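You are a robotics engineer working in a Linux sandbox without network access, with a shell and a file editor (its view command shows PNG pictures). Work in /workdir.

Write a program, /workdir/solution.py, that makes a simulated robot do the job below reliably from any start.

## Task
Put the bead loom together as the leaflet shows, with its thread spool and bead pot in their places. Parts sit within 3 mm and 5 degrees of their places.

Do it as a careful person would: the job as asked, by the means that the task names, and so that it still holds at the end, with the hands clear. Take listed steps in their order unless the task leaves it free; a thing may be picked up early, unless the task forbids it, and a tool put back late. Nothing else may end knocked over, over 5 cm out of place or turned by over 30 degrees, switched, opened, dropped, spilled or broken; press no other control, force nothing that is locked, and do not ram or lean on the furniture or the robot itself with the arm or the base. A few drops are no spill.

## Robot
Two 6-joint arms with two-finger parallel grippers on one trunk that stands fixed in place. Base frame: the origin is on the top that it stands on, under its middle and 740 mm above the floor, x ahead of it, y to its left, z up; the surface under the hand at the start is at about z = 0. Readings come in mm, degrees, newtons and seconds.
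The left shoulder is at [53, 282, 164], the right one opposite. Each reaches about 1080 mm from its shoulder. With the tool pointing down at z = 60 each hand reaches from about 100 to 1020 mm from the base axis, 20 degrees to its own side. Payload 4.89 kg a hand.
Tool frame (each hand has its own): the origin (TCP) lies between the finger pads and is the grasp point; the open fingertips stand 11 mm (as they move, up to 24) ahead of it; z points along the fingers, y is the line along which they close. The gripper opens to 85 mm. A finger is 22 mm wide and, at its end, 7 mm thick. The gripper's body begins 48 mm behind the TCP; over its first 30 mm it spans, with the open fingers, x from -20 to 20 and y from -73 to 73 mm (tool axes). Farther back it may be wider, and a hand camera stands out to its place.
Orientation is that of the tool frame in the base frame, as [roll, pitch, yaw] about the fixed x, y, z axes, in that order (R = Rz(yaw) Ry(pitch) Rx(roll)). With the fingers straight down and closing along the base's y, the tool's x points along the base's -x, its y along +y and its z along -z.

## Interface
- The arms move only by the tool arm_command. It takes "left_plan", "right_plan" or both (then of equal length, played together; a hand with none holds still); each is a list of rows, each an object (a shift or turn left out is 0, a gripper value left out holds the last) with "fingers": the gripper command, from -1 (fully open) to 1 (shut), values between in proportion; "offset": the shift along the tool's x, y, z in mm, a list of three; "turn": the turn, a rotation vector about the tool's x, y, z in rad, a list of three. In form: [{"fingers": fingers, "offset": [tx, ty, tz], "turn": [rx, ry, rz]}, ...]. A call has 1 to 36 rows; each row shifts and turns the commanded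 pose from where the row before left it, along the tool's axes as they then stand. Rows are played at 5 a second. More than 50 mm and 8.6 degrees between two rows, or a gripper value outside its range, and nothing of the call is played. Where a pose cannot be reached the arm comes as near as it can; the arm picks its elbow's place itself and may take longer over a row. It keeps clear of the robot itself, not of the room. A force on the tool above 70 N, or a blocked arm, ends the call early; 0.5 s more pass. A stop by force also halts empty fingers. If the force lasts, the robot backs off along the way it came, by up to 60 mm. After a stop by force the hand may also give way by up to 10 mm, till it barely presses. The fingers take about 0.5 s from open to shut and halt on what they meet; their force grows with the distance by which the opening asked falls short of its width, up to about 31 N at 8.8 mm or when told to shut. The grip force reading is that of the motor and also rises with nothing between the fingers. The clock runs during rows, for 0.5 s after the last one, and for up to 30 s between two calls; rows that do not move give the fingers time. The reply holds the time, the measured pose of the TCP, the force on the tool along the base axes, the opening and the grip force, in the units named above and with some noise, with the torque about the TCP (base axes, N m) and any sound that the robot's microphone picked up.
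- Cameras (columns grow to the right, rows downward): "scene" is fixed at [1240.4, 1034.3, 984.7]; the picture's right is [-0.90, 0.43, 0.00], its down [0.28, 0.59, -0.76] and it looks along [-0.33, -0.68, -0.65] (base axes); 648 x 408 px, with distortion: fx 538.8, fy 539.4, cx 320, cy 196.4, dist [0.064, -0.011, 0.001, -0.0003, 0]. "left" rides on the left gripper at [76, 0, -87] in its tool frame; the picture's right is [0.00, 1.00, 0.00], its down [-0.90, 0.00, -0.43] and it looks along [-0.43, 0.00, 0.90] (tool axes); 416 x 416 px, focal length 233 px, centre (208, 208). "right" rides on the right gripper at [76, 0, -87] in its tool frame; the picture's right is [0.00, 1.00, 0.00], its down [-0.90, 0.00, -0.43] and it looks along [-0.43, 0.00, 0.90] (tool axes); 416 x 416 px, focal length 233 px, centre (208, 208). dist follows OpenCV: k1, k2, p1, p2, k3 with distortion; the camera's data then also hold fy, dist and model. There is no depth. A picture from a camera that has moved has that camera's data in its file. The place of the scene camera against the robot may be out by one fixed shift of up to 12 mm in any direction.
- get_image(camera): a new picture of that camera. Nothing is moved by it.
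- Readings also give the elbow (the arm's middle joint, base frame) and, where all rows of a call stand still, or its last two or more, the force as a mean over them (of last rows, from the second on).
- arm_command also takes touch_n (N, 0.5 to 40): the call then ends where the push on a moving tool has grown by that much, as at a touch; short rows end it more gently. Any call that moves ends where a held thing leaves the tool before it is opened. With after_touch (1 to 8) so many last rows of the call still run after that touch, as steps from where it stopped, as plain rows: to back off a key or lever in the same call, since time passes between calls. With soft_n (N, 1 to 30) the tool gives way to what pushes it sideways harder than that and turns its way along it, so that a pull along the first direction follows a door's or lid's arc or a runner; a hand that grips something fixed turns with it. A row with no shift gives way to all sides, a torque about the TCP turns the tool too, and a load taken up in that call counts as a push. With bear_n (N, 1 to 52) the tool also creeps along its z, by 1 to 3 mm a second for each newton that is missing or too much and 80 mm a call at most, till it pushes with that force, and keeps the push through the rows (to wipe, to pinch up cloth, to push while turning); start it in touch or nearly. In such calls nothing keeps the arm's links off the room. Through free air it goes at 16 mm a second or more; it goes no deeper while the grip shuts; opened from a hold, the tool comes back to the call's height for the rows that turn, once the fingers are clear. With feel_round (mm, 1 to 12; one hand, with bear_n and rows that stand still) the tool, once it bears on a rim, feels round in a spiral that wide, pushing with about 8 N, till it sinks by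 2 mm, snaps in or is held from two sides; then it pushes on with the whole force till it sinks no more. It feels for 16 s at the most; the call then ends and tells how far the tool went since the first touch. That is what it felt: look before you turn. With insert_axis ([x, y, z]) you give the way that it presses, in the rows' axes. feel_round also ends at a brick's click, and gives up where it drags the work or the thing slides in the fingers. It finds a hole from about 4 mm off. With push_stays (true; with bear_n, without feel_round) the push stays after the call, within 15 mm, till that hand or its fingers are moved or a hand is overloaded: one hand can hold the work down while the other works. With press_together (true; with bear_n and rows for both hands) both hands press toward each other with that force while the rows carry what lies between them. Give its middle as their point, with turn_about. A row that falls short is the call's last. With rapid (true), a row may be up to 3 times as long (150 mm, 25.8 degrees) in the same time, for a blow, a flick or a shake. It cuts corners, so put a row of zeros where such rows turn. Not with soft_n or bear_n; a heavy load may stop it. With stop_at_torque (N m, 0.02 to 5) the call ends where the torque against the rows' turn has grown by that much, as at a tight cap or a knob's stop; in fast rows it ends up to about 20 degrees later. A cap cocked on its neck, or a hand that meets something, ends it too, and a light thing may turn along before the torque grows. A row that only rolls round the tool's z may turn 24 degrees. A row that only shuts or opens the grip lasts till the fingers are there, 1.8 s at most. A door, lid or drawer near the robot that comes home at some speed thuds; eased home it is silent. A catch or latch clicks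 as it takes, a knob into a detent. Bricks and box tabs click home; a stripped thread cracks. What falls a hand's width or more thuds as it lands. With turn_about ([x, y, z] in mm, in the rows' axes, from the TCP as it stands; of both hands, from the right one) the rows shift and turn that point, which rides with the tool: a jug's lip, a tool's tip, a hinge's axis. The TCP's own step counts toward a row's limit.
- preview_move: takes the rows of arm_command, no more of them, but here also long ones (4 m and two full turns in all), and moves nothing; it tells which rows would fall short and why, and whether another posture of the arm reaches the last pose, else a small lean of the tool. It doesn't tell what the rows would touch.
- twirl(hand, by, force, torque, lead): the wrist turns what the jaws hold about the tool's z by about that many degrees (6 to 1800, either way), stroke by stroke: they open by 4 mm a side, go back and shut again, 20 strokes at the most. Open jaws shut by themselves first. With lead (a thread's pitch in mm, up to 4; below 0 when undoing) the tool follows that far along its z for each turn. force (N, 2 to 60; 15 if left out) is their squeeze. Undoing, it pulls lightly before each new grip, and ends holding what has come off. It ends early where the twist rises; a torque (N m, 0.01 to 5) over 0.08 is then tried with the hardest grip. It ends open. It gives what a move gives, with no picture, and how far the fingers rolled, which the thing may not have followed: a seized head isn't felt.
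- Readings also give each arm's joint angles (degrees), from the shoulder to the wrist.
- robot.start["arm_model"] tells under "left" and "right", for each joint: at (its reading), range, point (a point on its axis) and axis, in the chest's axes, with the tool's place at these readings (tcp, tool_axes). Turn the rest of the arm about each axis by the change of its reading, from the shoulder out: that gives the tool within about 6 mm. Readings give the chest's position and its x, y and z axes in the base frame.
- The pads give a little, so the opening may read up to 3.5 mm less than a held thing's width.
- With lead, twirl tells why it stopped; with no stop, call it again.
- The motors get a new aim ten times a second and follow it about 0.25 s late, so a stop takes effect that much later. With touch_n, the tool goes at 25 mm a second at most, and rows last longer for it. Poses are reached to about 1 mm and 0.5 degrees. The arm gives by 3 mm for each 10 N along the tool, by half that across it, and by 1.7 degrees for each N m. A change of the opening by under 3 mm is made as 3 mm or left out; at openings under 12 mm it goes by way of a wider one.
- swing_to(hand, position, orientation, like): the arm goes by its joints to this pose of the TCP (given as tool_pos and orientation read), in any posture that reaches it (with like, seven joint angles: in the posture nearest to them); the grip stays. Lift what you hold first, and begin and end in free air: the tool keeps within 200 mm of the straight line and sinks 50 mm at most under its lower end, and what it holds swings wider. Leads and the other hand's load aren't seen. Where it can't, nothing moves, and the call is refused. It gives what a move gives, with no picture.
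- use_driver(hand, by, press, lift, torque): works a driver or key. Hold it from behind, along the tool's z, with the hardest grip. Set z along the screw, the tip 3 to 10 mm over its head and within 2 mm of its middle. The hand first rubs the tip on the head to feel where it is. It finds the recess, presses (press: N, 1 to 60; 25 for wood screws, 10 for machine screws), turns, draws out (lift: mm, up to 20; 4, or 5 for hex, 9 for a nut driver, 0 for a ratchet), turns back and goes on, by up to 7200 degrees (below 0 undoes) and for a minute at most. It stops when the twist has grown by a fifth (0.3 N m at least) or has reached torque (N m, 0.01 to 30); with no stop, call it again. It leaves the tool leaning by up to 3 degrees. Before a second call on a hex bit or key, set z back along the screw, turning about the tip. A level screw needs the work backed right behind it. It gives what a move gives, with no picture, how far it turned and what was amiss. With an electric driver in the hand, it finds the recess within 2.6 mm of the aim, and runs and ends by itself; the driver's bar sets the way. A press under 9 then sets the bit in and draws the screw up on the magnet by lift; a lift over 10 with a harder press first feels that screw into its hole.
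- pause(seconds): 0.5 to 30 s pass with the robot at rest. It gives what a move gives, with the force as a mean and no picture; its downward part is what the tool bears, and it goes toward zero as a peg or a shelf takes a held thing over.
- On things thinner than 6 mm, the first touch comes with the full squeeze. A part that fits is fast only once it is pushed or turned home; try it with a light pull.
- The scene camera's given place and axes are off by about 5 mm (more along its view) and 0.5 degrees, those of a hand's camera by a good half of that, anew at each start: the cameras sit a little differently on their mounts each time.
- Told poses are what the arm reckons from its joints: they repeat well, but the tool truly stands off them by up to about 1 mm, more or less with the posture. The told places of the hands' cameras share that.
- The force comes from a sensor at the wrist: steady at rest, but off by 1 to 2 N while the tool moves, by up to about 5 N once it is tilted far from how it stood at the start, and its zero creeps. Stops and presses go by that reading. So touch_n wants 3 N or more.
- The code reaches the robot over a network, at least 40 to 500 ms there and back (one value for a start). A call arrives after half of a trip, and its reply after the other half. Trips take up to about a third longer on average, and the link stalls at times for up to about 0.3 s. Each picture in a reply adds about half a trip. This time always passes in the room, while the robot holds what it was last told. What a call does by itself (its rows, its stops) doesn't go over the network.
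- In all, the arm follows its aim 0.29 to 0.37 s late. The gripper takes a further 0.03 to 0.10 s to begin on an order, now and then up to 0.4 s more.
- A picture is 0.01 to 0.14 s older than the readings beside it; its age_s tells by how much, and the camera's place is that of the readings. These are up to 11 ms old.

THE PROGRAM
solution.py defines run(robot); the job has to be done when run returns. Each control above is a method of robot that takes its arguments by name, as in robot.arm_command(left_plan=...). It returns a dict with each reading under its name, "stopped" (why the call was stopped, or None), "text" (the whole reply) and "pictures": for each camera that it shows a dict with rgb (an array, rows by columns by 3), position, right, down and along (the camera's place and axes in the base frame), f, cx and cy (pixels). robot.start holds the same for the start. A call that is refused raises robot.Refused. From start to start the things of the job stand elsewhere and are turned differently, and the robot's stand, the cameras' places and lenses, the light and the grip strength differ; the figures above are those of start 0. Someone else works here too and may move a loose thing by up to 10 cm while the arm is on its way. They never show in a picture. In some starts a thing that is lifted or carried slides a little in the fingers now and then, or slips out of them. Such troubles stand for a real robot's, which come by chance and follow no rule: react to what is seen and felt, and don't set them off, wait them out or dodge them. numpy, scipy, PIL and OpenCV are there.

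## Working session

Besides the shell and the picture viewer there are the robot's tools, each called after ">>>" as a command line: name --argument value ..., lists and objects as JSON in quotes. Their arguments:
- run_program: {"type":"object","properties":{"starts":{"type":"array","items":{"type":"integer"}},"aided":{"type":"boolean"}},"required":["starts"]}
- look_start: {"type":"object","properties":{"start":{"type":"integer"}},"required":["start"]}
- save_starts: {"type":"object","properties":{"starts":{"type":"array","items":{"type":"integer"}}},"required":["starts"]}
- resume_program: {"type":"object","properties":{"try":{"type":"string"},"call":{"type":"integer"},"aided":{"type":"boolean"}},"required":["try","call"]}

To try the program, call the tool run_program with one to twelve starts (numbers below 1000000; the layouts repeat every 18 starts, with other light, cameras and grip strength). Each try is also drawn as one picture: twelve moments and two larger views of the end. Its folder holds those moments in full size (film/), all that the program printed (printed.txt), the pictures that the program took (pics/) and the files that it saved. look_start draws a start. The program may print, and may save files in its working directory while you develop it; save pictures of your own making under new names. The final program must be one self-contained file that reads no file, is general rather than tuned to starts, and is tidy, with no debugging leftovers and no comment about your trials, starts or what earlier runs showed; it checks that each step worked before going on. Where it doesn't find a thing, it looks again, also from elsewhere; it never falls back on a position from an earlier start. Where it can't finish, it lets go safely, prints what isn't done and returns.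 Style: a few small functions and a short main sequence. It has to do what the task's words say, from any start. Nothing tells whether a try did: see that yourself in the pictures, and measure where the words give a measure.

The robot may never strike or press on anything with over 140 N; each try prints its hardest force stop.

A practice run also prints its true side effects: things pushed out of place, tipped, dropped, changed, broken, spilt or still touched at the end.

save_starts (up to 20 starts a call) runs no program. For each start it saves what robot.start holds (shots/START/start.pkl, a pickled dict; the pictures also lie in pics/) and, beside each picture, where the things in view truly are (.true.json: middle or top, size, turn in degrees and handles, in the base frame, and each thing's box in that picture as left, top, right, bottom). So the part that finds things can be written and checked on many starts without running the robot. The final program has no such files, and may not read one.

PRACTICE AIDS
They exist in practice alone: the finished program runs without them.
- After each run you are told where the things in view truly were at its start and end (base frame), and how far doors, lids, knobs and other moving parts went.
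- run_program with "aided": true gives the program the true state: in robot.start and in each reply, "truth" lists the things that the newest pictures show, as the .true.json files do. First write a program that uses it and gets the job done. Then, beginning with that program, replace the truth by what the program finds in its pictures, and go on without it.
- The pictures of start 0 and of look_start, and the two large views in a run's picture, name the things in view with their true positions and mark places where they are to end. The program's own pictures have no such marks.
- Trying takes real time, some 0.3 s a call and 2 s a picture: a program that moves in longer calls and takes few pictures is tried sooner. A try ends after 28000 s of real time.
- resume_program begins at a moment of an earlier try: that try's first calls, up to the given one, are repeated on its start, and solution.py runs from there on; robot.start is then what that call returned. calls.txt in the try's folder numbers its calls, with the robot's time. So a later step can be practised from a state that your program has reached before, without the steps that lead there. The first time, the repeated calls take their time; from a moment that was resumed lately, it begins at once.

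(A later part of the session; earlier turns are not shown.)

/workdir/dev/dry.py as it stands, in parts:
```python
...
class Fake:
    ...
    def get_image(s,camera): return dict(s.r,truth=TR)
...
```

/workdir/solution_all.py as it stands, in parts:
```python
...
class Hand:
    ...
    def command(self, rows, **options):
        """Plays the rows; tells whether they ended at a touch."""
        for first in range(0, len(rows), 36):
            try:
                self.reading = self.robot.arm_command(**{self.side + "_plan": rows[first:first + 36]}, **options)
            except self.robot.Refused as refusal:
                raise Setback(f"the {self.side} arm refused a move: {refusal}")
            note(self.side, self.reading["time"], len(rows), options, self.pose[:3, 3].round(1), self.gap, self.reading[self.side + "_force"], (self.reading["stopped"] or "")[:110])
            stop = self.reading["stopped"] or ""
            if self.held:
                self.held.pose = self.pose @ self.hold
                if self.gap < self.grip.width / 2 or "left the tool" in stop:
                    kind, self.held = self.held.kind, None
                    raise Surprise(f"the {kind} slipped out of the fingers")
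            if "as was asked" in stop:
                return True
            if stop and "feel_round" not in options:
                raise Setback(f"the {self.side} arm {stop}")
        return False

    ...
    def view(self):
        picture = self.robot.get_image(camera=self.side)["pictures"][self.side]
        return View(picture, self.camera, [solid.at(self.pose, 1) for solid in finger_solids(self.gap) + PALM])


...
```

>>> run_program --starts '[220,221,222,223,224,225,226,227,228,229]'

```text
start 220: the program ran to its end; ended at 952 s after 331 calls; force stops 0; side effects: none; picture: runs/034_start220/film.png
truly, at the start (base frame, mm): loom base middle [875.0, -15.0, 26.0], turned -90.0 degrees; notched side plate middle [934.0, -385.0, 46.0], turned 18.0 degrees; notched side plate middle [920.0, -341.0, 46.0], turned 18.0 degrees; notched side plate middle [906.0, -297.0, 46.0], turned 18.0 degrees; notched side plate middle [892.0, -254.0, 46.0], turned 18.0 degrees; wooden roller middle [794.0, 337.0, 11.0], turned 78.0 degrees; steel warp bar middle [894.0, 182.0, 6.0], turned -90.0 degrees; wooden roller middle [793.0, 267.0, 11.0], turned -82.0 degrees; steel warp bar middle [868.0, 440.0, 6.0], turned -73.0 degrees; purple thread spool middle [1023.0, -231.0, 19.0], turned 141.0 degrees; orange bead pot middle [747.0, 198.0, 18.0], turned 24.0 degrees; leaflet middle [554.0, 235.0, 133.0], turned -90.0 degrees; jump ring wire spool middle [400.0, -720.0, 75.0], turned 180.0 degrees; roller rest middle [944.0, 293.0, 12.0], turned 106.0 degrees; red sorting dish middle [270.0, -860.0, 76.0], turned 180.0 degrees; green gemstone middle [308.0, 324.0, 12.0], turned -90.0 degrees
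truly, at the end (base frame, mm): loom base middle [877.0, -16.0, 26.0], turned -88.0 degrees; notched side plate middle [839.0, -129.0, 49.0], turned -88.0 degrees; notched side plate middle [915.0, 98.0, 49.0], turned 92.0 degrees; notched side plate middle [923.0, -126.0, 49.0], turned -88.0 degrees; notched side plate middle [830.0, 95.0, 49.0], turned 92.0 degrees; wooden roller middle [882.0, -142.0, 56.0], turned 92.0 degrees; steel warp bar middle [873.0, 79.0, 83.0], turned -88.0 degrees; wooden roller middle [873.0, 110.0, 56.0], turned 92.0 degrees; steel warp bar middle [880.0, -111.0, 83.0], turned 92.0 degrees; purple thread spool middle [875.0, 20.0, 39.0], turned -179.0 degrees; orange bead pot middle [878.0, -51.0, 30.0], turned 49.0 degrees; jump ring wire spool middle [400.0, -720.0, 75.0], turned 180.0 degrees
The loom is put together.

start 221: the program ran to its end; ended at 850 s after 349 calls; force stops 0; side effects: none; picture: runs/034_start221/film.png
truly, at the start (base frame, mm): loom base middle [826.0, 49.0, 26.0], turned 100.0 degrees; notched side plate middle [857.0, -327.0, 46.0], turned 9.0 degrees; notched side plate middle [850.0, -282.0, 46.0], turned 9.0 degrees; notched side plate middle [843.0, -236.0, 46.0], turned 9.0 degrees; notched side plate middle [835.0, -191.0, 46.0], turned 9.0 degrees; wooden roller middle [984.0, 34.0, 11.0], turned 44.0 degrees; steel warp bar middle [991.0, 285.0, 6.0], turned -38.0 degrees; wooden roller middle [930.0, 551.0, 12.0], turned 104.0 degrees; steel warp bar middle [824.0, 463.0, 6.0], turned -24.0 degrees; purple thread spool middle [699.0, 36.0, 19.0], turned 159.0 degrees; orange bead pot middle [833.0, 327.0, 18.0], turned -25.0 degrees; leaflet middle [554.0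, 285.0, 133.0], turned -90.0 degrees; jump ring wire spool middle [400.0, -670.0, 75.0], turned 180.0 degrees; red sorting dish middle [270.0, -810.0, 76.0], turned 180.0 degrees; jar lid middle [500.0, -890.0, 128.0], turned 180.0 degrees; green gemstone middle [308.0, 374.0, 12.0], turned -90.0 degrees
truly, at the end (base frame, mm): loom base middle [827.0, 47.0, 26.0], turned 97.0 degrees; notched side plate middle [800.0, -69.0, 49.0], turned -82.0 degrees; notched side plate middle [883.0, -58.0, 49.0], turned -83.0 degrees; notched side plate middle [855.0, 163.0, 49.0], turned 97.0 degrees; notched side plate middle [771.0, 153.0, 49.0], turned 97.0 degrees; wooden roller middle [844.0, -78.0, 56.0], turned 97.0 degrees; steel warp bar middle [840.0, -47.0, 83.0], turned -82.0 degrees; wooden roller middle [810.0, 171.0, 56.0], turned 97.0 degrees; steel warp bar middle [816.0, 141.0, 83.0], turned -82.0 degrees; purple thread spool middle [832.0, 12.0, 39.0], turned -52.0 degrees; orange bead pot middle [822.0, 83.0, 30.0], turned 10.0 degrees; jump ring wire spool middle [400.0, -670.0, 75.0], turned 180.0 degrees
Setback: the fingers did not shut on the roller.
The loom is put together.

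start 222: the program ran to its end; ended at 1172 s after 428 calls; force stops 0; side effects: none; picture: runs/034_start222/film.png
truly, at the start (base frame, mm): loom base middle [834.0, -77.0, 26.0], turned 79.0 degrees; notched side plate middle [811.0, -447.0, 46.0], turned 4.0 degrees; notched side plate middle [807.0, -401.0, 46.0], turned 4.0 degrees; notched side plate middle [803.0, -355.0, 46.0], turned 4.0 degrees; notched side plate middle [800.0, -309.0, 46.0], turned 4.0 degrees; wooden roller middle [979.0, -69.0, 11.0], turned -156.0 degrees; steel warp bar middle [752.0, 262.0, 6.0], turned -159.0 degrees; wooden roller middle [1001.0, 51.0, 11.0], turned -64.0 degrees; steel warp bar middle [887.0, 334.0, 6.0], turned -98.0 degrees; purple thread spool middle [841.0, -562.0, 19.0], turned 11.0 degrees; orange bead pot middle [824.0, 201.0, 18.0], turned -111.0 degrees; leaflet middle [540.0, -339.0, 133.0], turned 86.0 degrees; leaflet middle [554.0, 135.0, 133.0], turned -90.0 degrees; slotted stand middle [805.0, -378.0, 8.0], turned 94.0 degrees; red gemstone middle [250.0, 172.0, 14.0], turned -90.0 degrees; large stone tray middle [250.0, 172.0, 6.0], turned -90.0 degrees
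truly, at the end (base frame, mm): loom base middle [830.0, -79.0, 26.0], turned 78.0 degrees; notched side plate middle [765.0, -180.0, 49.0], turned -102.0 degrees; notched side plate middle [847.0, -198.0, 49.0], turned -102.0 degrees; notched side plate middle [812.0, 39.0, 49.0], turned 78.0 degrees; notched side plate middle [894.0, 22.0, 49.0], turned 78.0 degrees; wooden roller middle [856.0, 44.0, 56.0], turned 78.0 degrees; steel warp bar middle [849.0, 14.0, 83.0], turned 78.0 degrees; wooden roller middle [804.0, -203.0, 56.0], turned -102.0 degrees; steel warp bar middle [809.0, -172.0, 83.0], turned -102.0 degrees; purple thread spool middle [822.0, -115.0, 39.0], turned -75.0 degrees; orange bead pot middle [837.0, -44.0, 30.0], turned 112.0 degrees
Setback: the plate does not go in.
The loom is put together.

start 223: the program ran to its end; ended at 779 s after 295 calls; force stops 0; side effects: none; picture: runs/034_start223/film.png
truly, at the start (base frame, mm): loom base middle [836.0, -90.0, 26.0], turned 90.0 degrees; notched side plate middle [962.0, -429.0, 46.0], turned 35.0 degrees; notched side plate middle [936.0, -392.0, 46.0], turned 35.0 degrees; notched side plate middle [909.0, -354.0, 46.0], turned 35.0 degrees; notched side plate middle [883.0, -316.0, 46.0], turned 35.0 degrees; wooden roller middle [975.0, 31.0, 11.0], turned -141.0 degrees; steel warp bar middle [930.0, 124.0, 12.0], turned -93.0 degrees; wooden roller middle [726.0, 80.0, 11.0], turned 165.0 degrees; steel warp bar middle [819.0, 321.0, 6.0], turned 24.0 degrees; purple thread spool middle [742.0, -395.0, 19.0], turned -2.0 degrees; orange bead pot middle [703.0, -175.0, 18.0], turned -6.0 degrees; leaflet middle [554.0, 135.0, 133.0], turned -90.0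 degrees; leaflet middle [526.0, -325.0, 133.0], turned 88.0 degrees; slotted stand middle [923.0, -373.0, 8.0], turned 125.0 degrees; green gemstone middle [250.0, 116.0, 12.0], turned -90.0 degrees; red gemstone middle [250.0, 172.0, 14.0], turned -90.0 degrees
truly, at the end (base frame, mm): loom base middle [831.0, -92.0, 26.0], turned 90.0 degrees; notched side plate middle [789.0, -203.0, 49.0], turned -90.0 degrees; notched side plate middle [873.0, -203.0, 49.0], turned -90.0 degrees; notched side plate middle [789.0, 21.0, 49.0], turned 90.0 degrees; notched side plate middle [874.0, 20.0, 49.0], turned 90.0 degrees; wooden roller middle [831.0, -218.0, 56.0], turned -90.0 degrees; steel warp bar middle [831.0, 4.0, 83.0], turned -90.0 degrees; wooden roller middle [832.0, 34.0, 56.0], turned -90.0 degrees; steel warp bar middle [832.0, -187.0, 83.0], turned -90.0 degrees; purple thread spool middle [831.0, -127.0, 39.0], turned 23.0 degrees; orange bead pot middle [832.0, -56.0, 30.0], turned 158.0 degrees
The loom is put together.

start 224: the program ran to its end; ended at 1166 s after 377 calls; force stops 0; side effects: none; picture: runs/034_start224/film.png
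truly, at the start (base frame, mm): loom base middle [896.0, -28.0, 26.0], turned 176.0 degrees; notched side plate middle [903.0, -289.0, 46.0], turned 15.0 degrees; notched side plate middle [891.0, -244.0, 46.0], turned 15.0 degrees; notched side plate middle [879.0, -200.0, 46.0], turned 15.0 degrees; notched side plate middle [867.0, -156.0, 46.0], turned 15.0 degrees; wooden roller middle [769.0, 248.0, 11.0], turned -132.0 degrees; steel warp bar middle [871.0, 480.0, 6.0], turned -32.0 degrees; wooden roller middle [970.0, 482.0, 11.0], turned -144.0 degrees; steel warp bar middle [712.0, 374.0, 6.0], turned 4.0 degrees; purple thread spool middle [863.0, -413.0, 19.0], turned 34.0 degrees; orange bead pot middle [825.0, 375.0, 18.0], turned -79.0 degrees; leaflet middle [554.0, 285.0, 133.0], turned -90.0 degrees; jump ring wire spool middle [400.0, -670.0, 75.0], turned 180.0 degrees; green gemstone middle [308.0, 374.0, 12.0], turned -90.0 degrees; blue gemstone middle [308.0, 267.0, 13.0], turned -90.0 degrees; jar lid middle [500.0, -890.0, 128.0], turned 180.0 degrees
truly, at the end (base frame, mm): loom base middle [896.0, -27.0, 26.0], turned 175.0 degrees; notched side plate middle [788.0, 25.0, 49.0], turned 175.0 degrees; notched side plate middle [780.0, -58.0, 49.0], turned 174.0 degrees; notched side plate middle [1007.0, -78.0, 52.0], turned -5.0 degrees; notched side plate middle [1015.0, 6.0, 52.0], turned -5.0 degrees; wooden roller middle [770.0, -14.0, 56.0], turned 174.0 degrees; steel warp bar middle [871.0, 480.0, 6.0], turned -32.0 degrees; wooden roller middle [1026.0, -37.0, 58.0], turned 175.0 degrees; steel warp bar middle [712.0, 374.0, 6.0], turned 4.0 degrees; purple thread spool middle [931.0, -30.0, 39.0], turned 12.0 degrees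; orange bead pot middle [859.0, -24.0, 30.0], turned 164.0 degrees; jump ring wire spool middle [400.0, -670.0, 75.0], turned 180.0 degrees
Setback: the base is not where it should be.
Not done: 2 x plate not in place; 1 x roller not in place; 2 x bar not in place

start 225: the program ran to its end; ended at 890 s after 326 calls; force stops 0; side effects: none; picture: runs/034_start225/film.png
truly, at the start (base frame, mm): loom base middle [838.0, 16.0, 26.0], turned 91.0 degrees; notched side plate middle [852.0, -360.0, 46.0], turned 9.0 degrees; notched side plate middle [845.0, -314.0, 46.0], turned 9.0 degrees; notched side plate middle [838.0, -269.0, 46.0], turned 9.0 degrees; notched side plate middle [831.0, -224.0, 46.0], turned 9.0 degrees; wooden roller middle [984.0, 99.0, 11.0], turned 167.0 degrees; steel warp bar middle [841.0, 286.0, 6.0], turned -180.0 degrees; wooden roller middle [970.0, 421.0, 15.0], turned -18.0 degrees; steel warp bar middle [719.0, 292.0, 6.0], turned -7.0 degrees; purple thread spool middle [728.0, 35.0, 19.0], turned -143.0 degrees; orange bead pot middle [970.0, -24.0, 18.0], turned -58.0 degrees; leaflet middle [563.0, -232.0, 133.0], turned 81.0 degrees; leaflet middle [554.0, 235.0, 133.0], turned -90.0 degrees; slotted stand middle [842.0, -292.0, 8.0], turned 99.0 degrees; blue gemstone middle [308.0, 217.0, 13.0], turned -90.0 degrees; green gemstone middle [308.0, 324.0, 12.0], turned -90.0 degrees
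truly, at the end (base frame, mm): loom base middle [837.0, 17.0, 26.0], turned 91.0 degrees; notched side plate middle [797.0, -95.0, 49.0], turned -89.0 degrees; notched side plate middle [881.0, -94.0, 49.0], turned -89.0 degrees; notched side plate middle [794.0, 129.0, 49.0], turned 91.0 degrees; notched side plate middle [878.0, 130.0, 49.0], turned 91.0 degrees; wooden roller middle [839.0, -109.0, 56.0], turned -89.0 degrees; steel warp bar middle [836.0, 113.0, 83.0], turned 91.0 degrees; wooden roller middle [835.0, 144.0, 56.0], turned 91.0 degrees; steel warp bar middle [838.0, -78.0, 83.0], turned -89.0 degrees; purple thread spool middle [838.0, -19.0, 39.0], turned -92.0 degrees; orange bead pot middle [837.0, 53.0, 30.0], turned -2.0 degrees; jump ring wire spool middle [400.0, -720.0, 75.0], turned 180.0 degrees
The loom is put together.

start 226: the program ran to its end; ended at 1283 s after 446 calls; force stops 0; side effects: none; picture: runs/034_start226/film.png
truly, at the start (base frame, mm): loom base middle [885.0, -34.0, 26.0], turned -133.0 degrees; notched side plate middle [881.0, -442.0, 46.0], turned -11.0 degrees; notched side plate middle [890.0, -397.0, 46.0], turned -11.0 degrees; notched side plate middle [898.0, -352.0, 46.0], turned -11.0 degrees; notched side plate middle [907.0, -307.0, 46.0], turned -11.0 degrees; wooden roller middle [943.0, 179.0, 22.0], turned 85.0 degrees; steel warp bar middle [959.0, 413.0, 6.0], turned 30.0 degrees; wooden roller middle [770.0, 316.0, 11.0], turned 27.0 degrees; steel warp bar middle [885.0, 288.0, 10.0], turned 38.0 degrees; purple thread spool middle [793.0, -234.0, 19.0], turned 65.0 degrees; orange bead pot middle [704.0, 184.0, 18.0], turned 161.0 degrees; leaflet middle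 [554.0, 185.0, 133.0], turned -90.0 degrees; jump ring wire spool middle [400.0, -770.0, 75.0], turned 180.0 degrees; large stone tray middle [250.0, 222.0, 6.0], turned -90.0 degrees
truly, at the end (base frame, mm): loom base middle [878.0, -36.0, 26.0], turned -133.0 degrees; notched side plate middle [771.0, -91.0, 49.0], turned -133.0 degrees; notched side plate middle [833.0, -148.0, 49.0], turned -133.0 degrees; notched side plate middle [924.0, 74.0, 49.0], turned 47.0 degrees; notched side plate middle [985.0, 17.0, 49.0], turned 47.0 degrees; wooden roller middle [793.0, -129.0, 56.0], turned 47.0 degrees; steel warp bar middle [943.0, 33.0, 83.0], turned 47.0 degrees; wooden roller middle [963.0, 56.0, 56.0], turned 47.0 degrees; steel warp bar middle [814.0, -107.0, 83.0], turned -133.0 degrees; purple thread spool middle [903.0, -10.0, 39.0], turned 104.0 degrees; orange bead pot middle [854.0, -63.0, 30.0], turned 167.0 degrees; jump ring wire spool middle [400.0, -770.0, 75.0], turned 180.0 degrees
Setback: the roller slipped out of the fingers.
Setback: the leaflet met something on its way.
The loom is put together.

start 227: the program ran to its end; ended at 1046 s after 389 calls; force stops 0; side effects: none; picture: runs/034_start227/film.png
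truly, at the start (base frame, mm): loom base middle [821.0, -89.0, 26.0], turned 97.0 degrees; notched side plate middle [961.0, -477.0, 46.0], turned 26.0 degrees; notched side plate middle [942.0, -436.0, 46.0], turned 26.0 degrees; notched side plate middle [922.0, -394.0, 46.0], turned 26.0 degrees; notched side plate middle [902.0, -353.0, 46.0], turned 26.0 degrees; wooden roller middle [739.0, 220.0, 11.0], turned -120.0 degrees; steel warp bar middle [934.0, 353.0, 6.0], turned -117.0 degrees; wooden roller middle [989.0, 37.0, 11.0], turned -82.0 degrees; steel warp bar middle [858.0, 210.0, 12.0], turned 49.0 degrees; purple thread spool middle [996.0, -215.0, 19.0], turned -109.0 degrees; orange bead pot middle [804.0, 127.0, 18.0], turned -81.0 degrees; leaflet middle [554.0, 135.0, 133.0], turned -90.0 degrees; blue gemstone middle [308.0, 117.0, 13.0], turned -90.0 degrees; jump ring wire spool middle [400.0, -820.0, 75.0], turned 180.0 degrees; red gemstone middle [250.0, 172.0, 14.0], turned -90.0 degrees; green gemstone middle [250.0, 116.0, 12.0], turned -90.0 degrees
truly, at the end (base frame, mm): loom base middle [814.0, -87.0, 26.0], turned 95.0 degrees; notched side plate middle [867.0, -195.0, 49.0], turned -85.0 degrees; notched side plate middle [783.0, -203.0, 49.0], turned -85.0 degrees; notched side plate middle [762.0, 21.0, 49.0], turned 95.0 degrees; notched side plate middle [846.0, 28.0, 49.0], turned 95.0 degrees; wooden roller middle [803.0, 39.0, 56.0], turned -85.0 degrees; steel warp bar middle [805.0, 8.0, 83.0], turned -85.0 degrees; wooden roller middle [826.0, -213.0, 56.0], turned -85.0 degrees; steel warp bar middle [824.0, -182.0, 83.0], turned 95.0 degrees; purple thread spool middle [817.0, -123.0, 39.0], turned 151.0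 degrees; orange bead pot middle [811.0, -52.0, 30.0], turned -34.0 degrees
Setback: the plate does not go in.
The loom is put together.

start 228: the program ran to its end; ended at 927 s after 335 calls; force stops 0; side effects: none; picture: runs/034_start228/film.png
truly, at the start (base frame, mm): loom base middle [806.0, 70.0, 26.0], turned 86.0 degrees; notched side plate middle [889.0, -319.0, 46.0], turned -25.0 degrees; notched side plate middle [908.0, -277.0, 46.0], turned -25.0 degrees; notched side plate middle [928.0, -236.0, 46.0], turned -25.0 degrees; notched side plate middle [947.0, -194.0, 46.0], turned -25.0 degrees; wooden roller middle [895.0, 500.0, 11.0], turned -166.0 degrees; steel warp bar middle [742.0, 262.0, 6.0], turned 98.0 degrees; wooden roller middle [996.0, 139.0, 11.0], turned 61.0 degrees; steel warp bar middle [802.0, 427.0, 6.0], turned -172.0 degrees; purple thread spool middle [750.0, -195.0, 19.0], turned -45.0 degrees; orange bead pot middle [743.0, 322.0, 18.0], turned -6.0 degrees; leaflet middle [554.0, 285.0, 133.0], turned -90.0 degrees; jump ring wire spool middle [400.0, -670.0, 75.0], turned 180.0 degrees; jar lid middle [500.0, -890.0, 128.0], turned 180.0 degrees; red sorting dish middle [270.0, -810.0, 76.0], turned 180.0 degrees; clasp jar middle [500.0, -890.0, 93.0], turned 180.0 degrees
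truly, at the end (base frame, mm): loom base middle [802.0, 71.0, 26.0], turned 86.0 degrees; notched side plate middle [752.0, -38.0, 49.0], turned -94.0 degrees; notched side plate middle [836.0, -44.0, 49.0], turned -94.0 degrees; notched side plate middle [768.0, 186.0, 49.0], turned 86.0 degrees; notched side plate middle [852.0, 180.0, 49.0], turned 86.0 degrees; wooden roller middle [793.0, -55.0, 56.0], turned -94.0 degrees; steel warp bar middle [809.0, 166.0, 83.0], turned 85.0 degrees; wooden roller middle [810.0, 197.0, 56.0], turned 86.0 degrees; steel warp bar middle [795.0, -24.0, 83.0], turned -94.0 degrees; purple thread spool middle [799.0, 35.0, 39.0], turned -28.0 degrees; orange bead pot middle [804.0, 107.0, 30.0], turned -68.0 degrees; jump ring wire spool middle [400.0, -670.0, 75.0], turned 180.0 degrees
The loom is put together.

start 229: the program ran to its end; ended at 897 s after 363 calls; force stops 0; side effects: none; picture: runs/034_start229/film.png
truly, at the start (base frame, mm): loom base middle [857.0, -93.0, 26.0], turned 2.0 degrees; notched side plate middle [817.0, -387.0, 46.0], turned -20.0 degrees; notched side plate middle [833.0, -343.0, 46.0], turned -20.0 degrees; notched side plate middle [849.0, -300.0, 46.0], turned -20.0 degrees; notched side plate middle [865.0, -257.0, 46.0], turned -20.0 degrees; wooden roller middle [950.0, 395.0, 17.0], turned 14.0 degrees; steel warp bar middle [721.0, 334.0, 6.0], turned 139.0 degrees; wooden roller middle [722.0, 176.0, 11.0], turned -10.0 degrees; steel warp bar middle [820.0, 201.0, 6.0], turned 157.0 degrees; purple thread spool middle [982.0, -246.0, 19.0], turned -160.0 degrees; orange bead pot middle [923.0, 51.0, 18.0], turned 147.0 degrees; leaflet middle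 [554.0, 235.0, 133.0], turned -90.0 degrees; leaflet middle [520.0, -215.0, 133.0], turned 90.0 degrees; slotted stand middle [841.0, -322.0, 8.0], turned 70.0 degrees; blue gemstone middle [308.0, 217.0, 13.0], turned -90.0 degrees; green gemstone middle [250.0, 216.0, 12.0], turned -90.0 degrees
truly, at the end (base frame, mm): loom base middle [858.0, -92.0, 26.0], turned 2.0 degrees; notched side plate middle [747.0, -138.0, 49.0], turned -178.0 degrees; notched side plate middle [744.0, -54.0, 49.0], turned -178.0 degrees; notched side plate middle [968.0, -47.0, 49.0], turned 2.0 degrees; notched side plate middle [971.0, -131.0, 49.0], turned 2.0 degrees; wooden roller middle [983.0, -89.0, 56.0], turned 2.0 degrees; steel warp bar middle [952.0, -90.0, 83.0], turned 2.0 degrees; wooden roller middle [732.0, -96.0, 56.0], turned 2.0 degrees; steel warp bar middle [763.0, -94.0, 83.0], turned 2.0 degrees; purple thread spool middle [821.0, -93.0, 39.0], turned 115.0 degrees; orange bead pot middle [893.0, -91.0, 30.0], turned 114.0 degrees; jump ring wire spool middle [400.0, -720.0, 75.0], turned 180.0 degrees
Setback: the roller slipped out of the fingers.
The loom is put together.
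```

View /workdir/runs/034_start224/film.png

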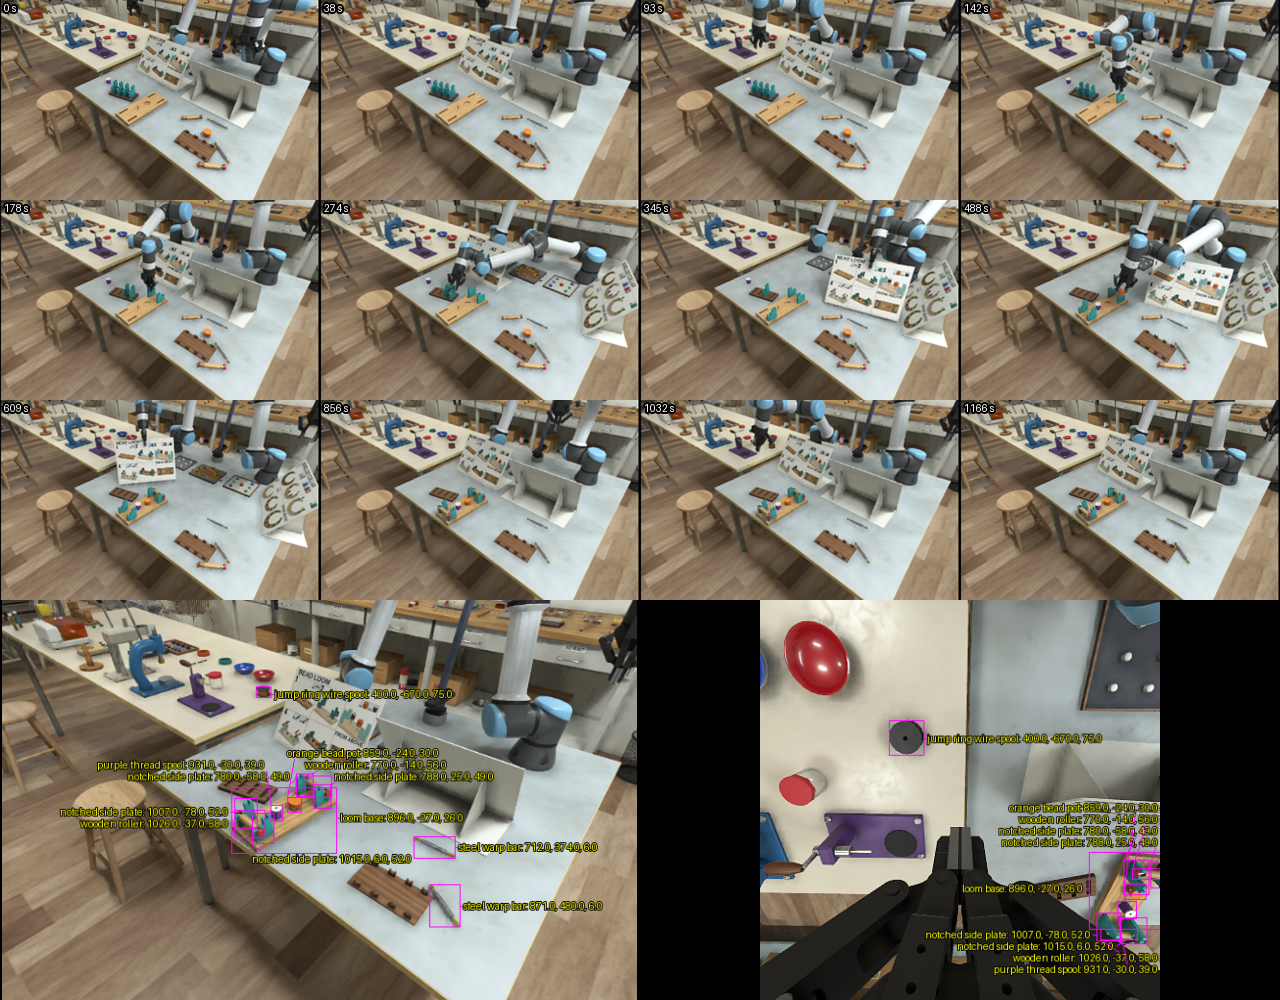

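```bash
cd /workdir; ls runs/034_start224/pics | grep png | sed 's/.png//' | tr '\n' ' '; echo; awk '$2>480 && $2<800' runs/034_start224/calls.txt | tr '\n' ';' | sed 's/arm_command/a/g; s/get_image/IMG/g; s/ s / /g'
```

```text
000_left 000_right 000_scene 003_left 006_left 008_left 011_left 013_left 016_left 019_left 025_right 027_right 030_right 032_right 035_right 037_right 040_right 044_right 056_right 059_right 066_right 070_right 082_right 084_right 092_right 113_left 123_left 126_left 132_left 152_right 159_right 161_right 167_right 172_right 182_right 184_right 191_right 196_left 207_left 209_left 214_left 220_left 229_left 232_left 237_left 255_left 265_left 267_left 273_left 277_left 280_left 282_left 284_left 286_left 288_left 290_left 295_right 297_right 299_right 301_right 303_right 305_right 307_right 332_left 336_left 338_left 340_left 342_left 344_left 346_left 350_right 352_right 354_right 356_right 358_right 361_right 363_right 368_left 370_left 372_left 374_left 376_left 378_left 382_right 384_right 386_right 388_right 390_right 392_right 395_right 399_left 402_left 404_left 406_left 408_left 410_left 414_right 416_right 418_right 420_right 422_right 424_right 426_right 
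167 488.2 a;168 491.8 a;169 494.1 a;170 495.4 a;171 495.7 IMG;172 498.4 a;173 498.7 IMG;174 501.1 a;175 503.6 a;176 505.3 a;177 508.0 a;178 508.3 IMG;179 515.2 a;180 517.1 a;181 519.9 a;182 521.2 a;183 521.4 IMG;184 523.0 a;185 526.5 a;186 528.4 a;187 531.6 a;188 533.6 a;189 537.1 a;190 539.0 a;191 540.4 a;192 540.6 IMG;193 543.3 a;194 543.6 IMG;195 545.9 a;196 549.9 a;197 551.6 a;198 554.4 a;199 554.6 IMG;200 565.8 a;201 567.1 a;202 573.2 a;203 575.4 a;204 578.8 a;205 580.5 a;206 582.8 a;207 608.5 a;208 611.8 a;209 614.0 a;210 615.6 a;211 618.9 a;212 626.9 a;213 628.2 a;214 633.3 a;215 633.6 IMG;216 635.2 a;217 638.5 a;218 640.0 a;219 643.1 a;220 645.1 a;221 650.0 a;222 652.0 a;223 653.3 a;224 653.5 IMG;225 656.9 a;226 657.2 IMG;227 659.0 a;228 662.1 a;229 671.4 a;230 672.9 a;231 675.6 a;232 675.9 IMG;233 678.5 a;234 681.3 a;235 681.6 IMG;236 683.2 a;237 687.8 a;238 688.1 IMG;239 691.1 a;240 691.4 IMG;241 694.4 a;242 694.7 IMG;243 697.4 a;244 697.6 IMG;245 701.5 a;246 701.8 IMG;247 707.0 a;248 707.3 IMG;249 711.5 a;250 713.0 a;251 716.0 a;252 716.2 IMG;253 719.3 a;254 719.6 IMG;255 723.3 a;256 723.6 IMG;257 726.6 a;258 726.9 IMG;259 730.6 a;260 730.9 IMG;261 733.9 a;262 734.2 IMG;263 739.1 a;264 739.3 IMG;265 771.0 a;266 774.8 a;267 776.9 a;268 780.5 a;269 782.2 a;270 784.5 a;271 796.3 a;272 798.9 a;
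```

```bash
cd /workdir && python3 - <<'EOF'
import cv2,numpy as np
fs='255_left 265_left 267_left 273_left 277_left 303_right'.split()
ims=[cv2.resize(cv2.imread(f'runs/034_start224/pics/{f}.png'),None,fx=1.25,fy=1.25) for f in fs]
for im,f in zip(ims,fs): cv2.putText(im,f,(5,15),0,.5,(0,0,255))
cv2.imwrite('/tmp/s224.png',np.vstack([np.hstack(ims[i:i+3]) for i in range(0,6,3)]))
EOF
cat > solution.py <<'EOF'
def run(robot):
    print(robot.start["text"])
    g=robot.get_image(camera="scene")
    print([(t['name'][:9],t['centre'],t['yaw'],t['tilt']) for t in g["truth"] if t['centre'][0]>850 and abs(t['centre'][1])<120])
EOF
```

```text
(no output)
```

View /tmp/s224.png

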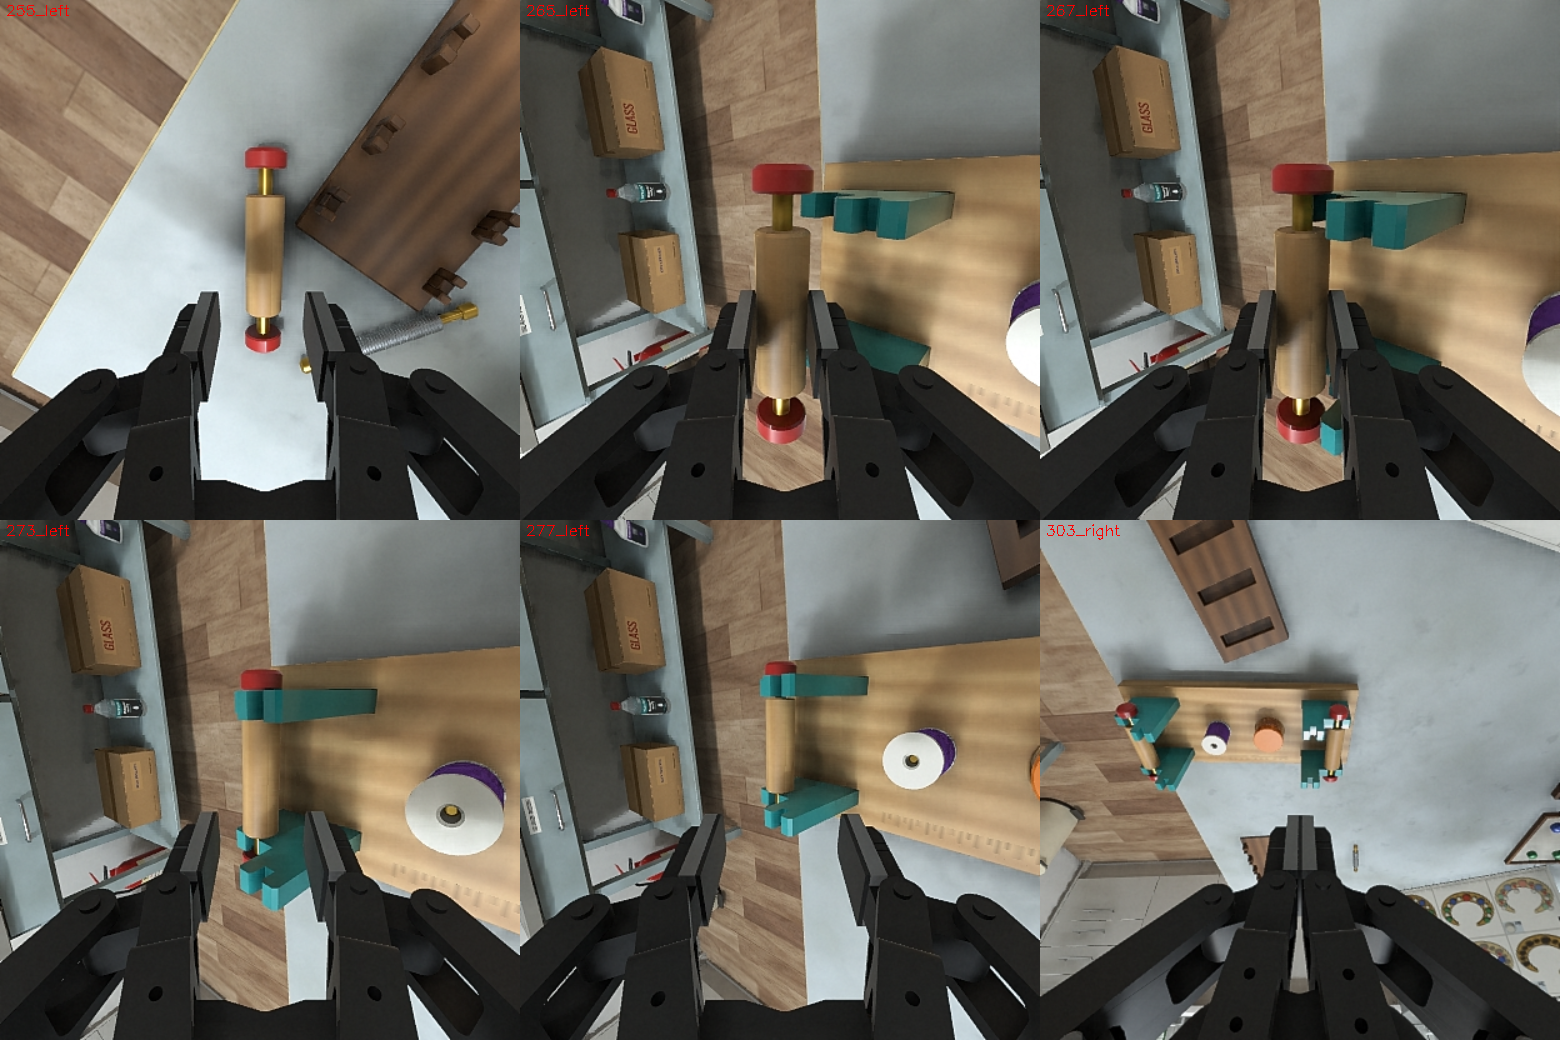

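>>> resume_program --try "034_start224" --call 228 --aided true

```text
start 224: the program ran to its end; ended at 663 s after 1 calls; force stops 0; side effects: jc leaflet was pushed out of place; bl roller1 is still touched; picture: runs/035_start224/film.png
truly, at the start (base frame, mm): loom base middle [896.0, -28.0, 26.0], turned 176.0 degrees; notched side plate middle [903.0, -289.0, 46.0], turned 15.0 degrees; notched side plate middle [891.0, -244.0, 46.0], turned 15.0 degrees; notched side plate middle [879.0, -200.0, 46.0], turned 15.0 degrees; notched side plate middle [867.0, -156.0, 46.0], turned 15.0 degrees; wooden roller middle [769.0, 248.0, 11.0], turned -132.0 degrees; steel warp bar middle [871.0, 480.0, 6.0], turned -32.0 degrees; wooden roller middle [970.0, 482.0, 11.0], turned -144.0 degrees; steel warp bar middle [712.0, 374.0, 6.0], turned 4.0 degrees; purple thread spool middle [863.0, -413.0, 19.0], turned 34.0 degrees; orange bead pot middle [825.0, 375.0, 18.0], turned -79.0 degrees; leaflet middle [554.0, 285.0, 133.0], turned -90.0 degrees; jump ring wire spool middle [400.0, -670.0, 75.0], turned 180.0 degrees; green gemstone middle [308.0, 374.0, 12.0], turned -90.0 degrees; blue gemstone middle [308.0, 267.0, 13.0], turned -90.0 degrees; jar lid middle [500.0, -890.0, 128.0], turned 180.0 degrees
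truly, at the end (base frame, mm): loom base middle [896.0, -27.0, 26.0], turned 175.0 degrees; notched side plate middle [788.0, 25.0, 49.0], turned 175.0 degrees; notched side plate middle [780.0, -58.0, 49.0], turned 174.0 degrees; notched side plate middle [1003.0, -79.0, 49.0], turned -5.0 degrees; notched side plate middle [1011.0, 5.0, 49.0], turned -5.0 degrees; wooden roller middle [770.0, -14.0, 56.0], turned 174.0 degrees; steel warp bar middle [871.0, 480.0, 6.0], turned -32.0 degrees; wooden roller middle [1020.0, -38.0, 64.0], turned 174.0 degrees; steel warp bar middle [712.0, 374.0, 6.0], turned 4.0 degrees; purple thread spool middle [931.0, -30.0, 39.0], turned 12.0 degrees; orange bead pot middle [859.0, -24.0, 30.0], turned 164.0 degrees; slotted stand middle [884.0, -220.0, 8.0], turned 105.0 degrees; jump ring wire spool middle [400.0, -670.0, 75.0], turned 180.0 degrees; roller rest middle [919.0, 362.0, 12.0], turned 92.0 degrees
time: 662.1
left_tool_pos: [1007.8, -32.8, 78.5]
left_orientation: [-139.6, -8.1, -101.9]
left_force: [3.2, 0.1, -1.3]
left_wrist_torque: [-0.01, 0.15, -0.04]
left_finger_gap: 21.6
left_gripper_force: 28.0
left_joint angles: [17.7, 79.2, 0.0, 17.9, 138.1, 87.6, 99.7]
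left_elbow: [455.8, 287.1, 244.1]
right_tool_pos: [400.3, -559.5, 450.0]
right_orientation: [-179.9, 0.1, -179.8]
right_force: [0.4, 0.1, 0.2]
right_wrist_torque: [0.0, 0.06, 0.0]
right_finger_gap: 44.8
right_gripper_force: 0.2
right_joint angles: [-43.6, -17.9, 0.0, 89.5, 71.8, 90.0, -43.9]
right_elbow: [-29.4, -325.2, 568.9]
left joints allow a turn about the tool's z of: [270.0, -70.0]
chest position: [-0.1, -0.1, 164.0]
chest axes: [[1.0, 0.0, 0.0], [0.0, 1.0, 0.0], [0.0, 0.0, 1.0]]
stopped in row 12 (left hand): the force on the tool changed by as much as was asked; the commanded pose now lies on the row's line, as far along as the tool got
[('loom base', [896.0, -27.0, 26.0], 175.0, 0), ('notched s', [1003.0, -79.0, 49.0], -6.0, 0), ('notched s', [1011.0, 5.0, 49.0], -5.0, 0), ('wooden ro', [1020.0, -38.0, 64.0], 174.0, 16), ('purple th', [931.0, -30.0, 39.0], 12.0, 0), ('orange be', [859.0, -24.0, 30.0], 164.0, 0)]
```

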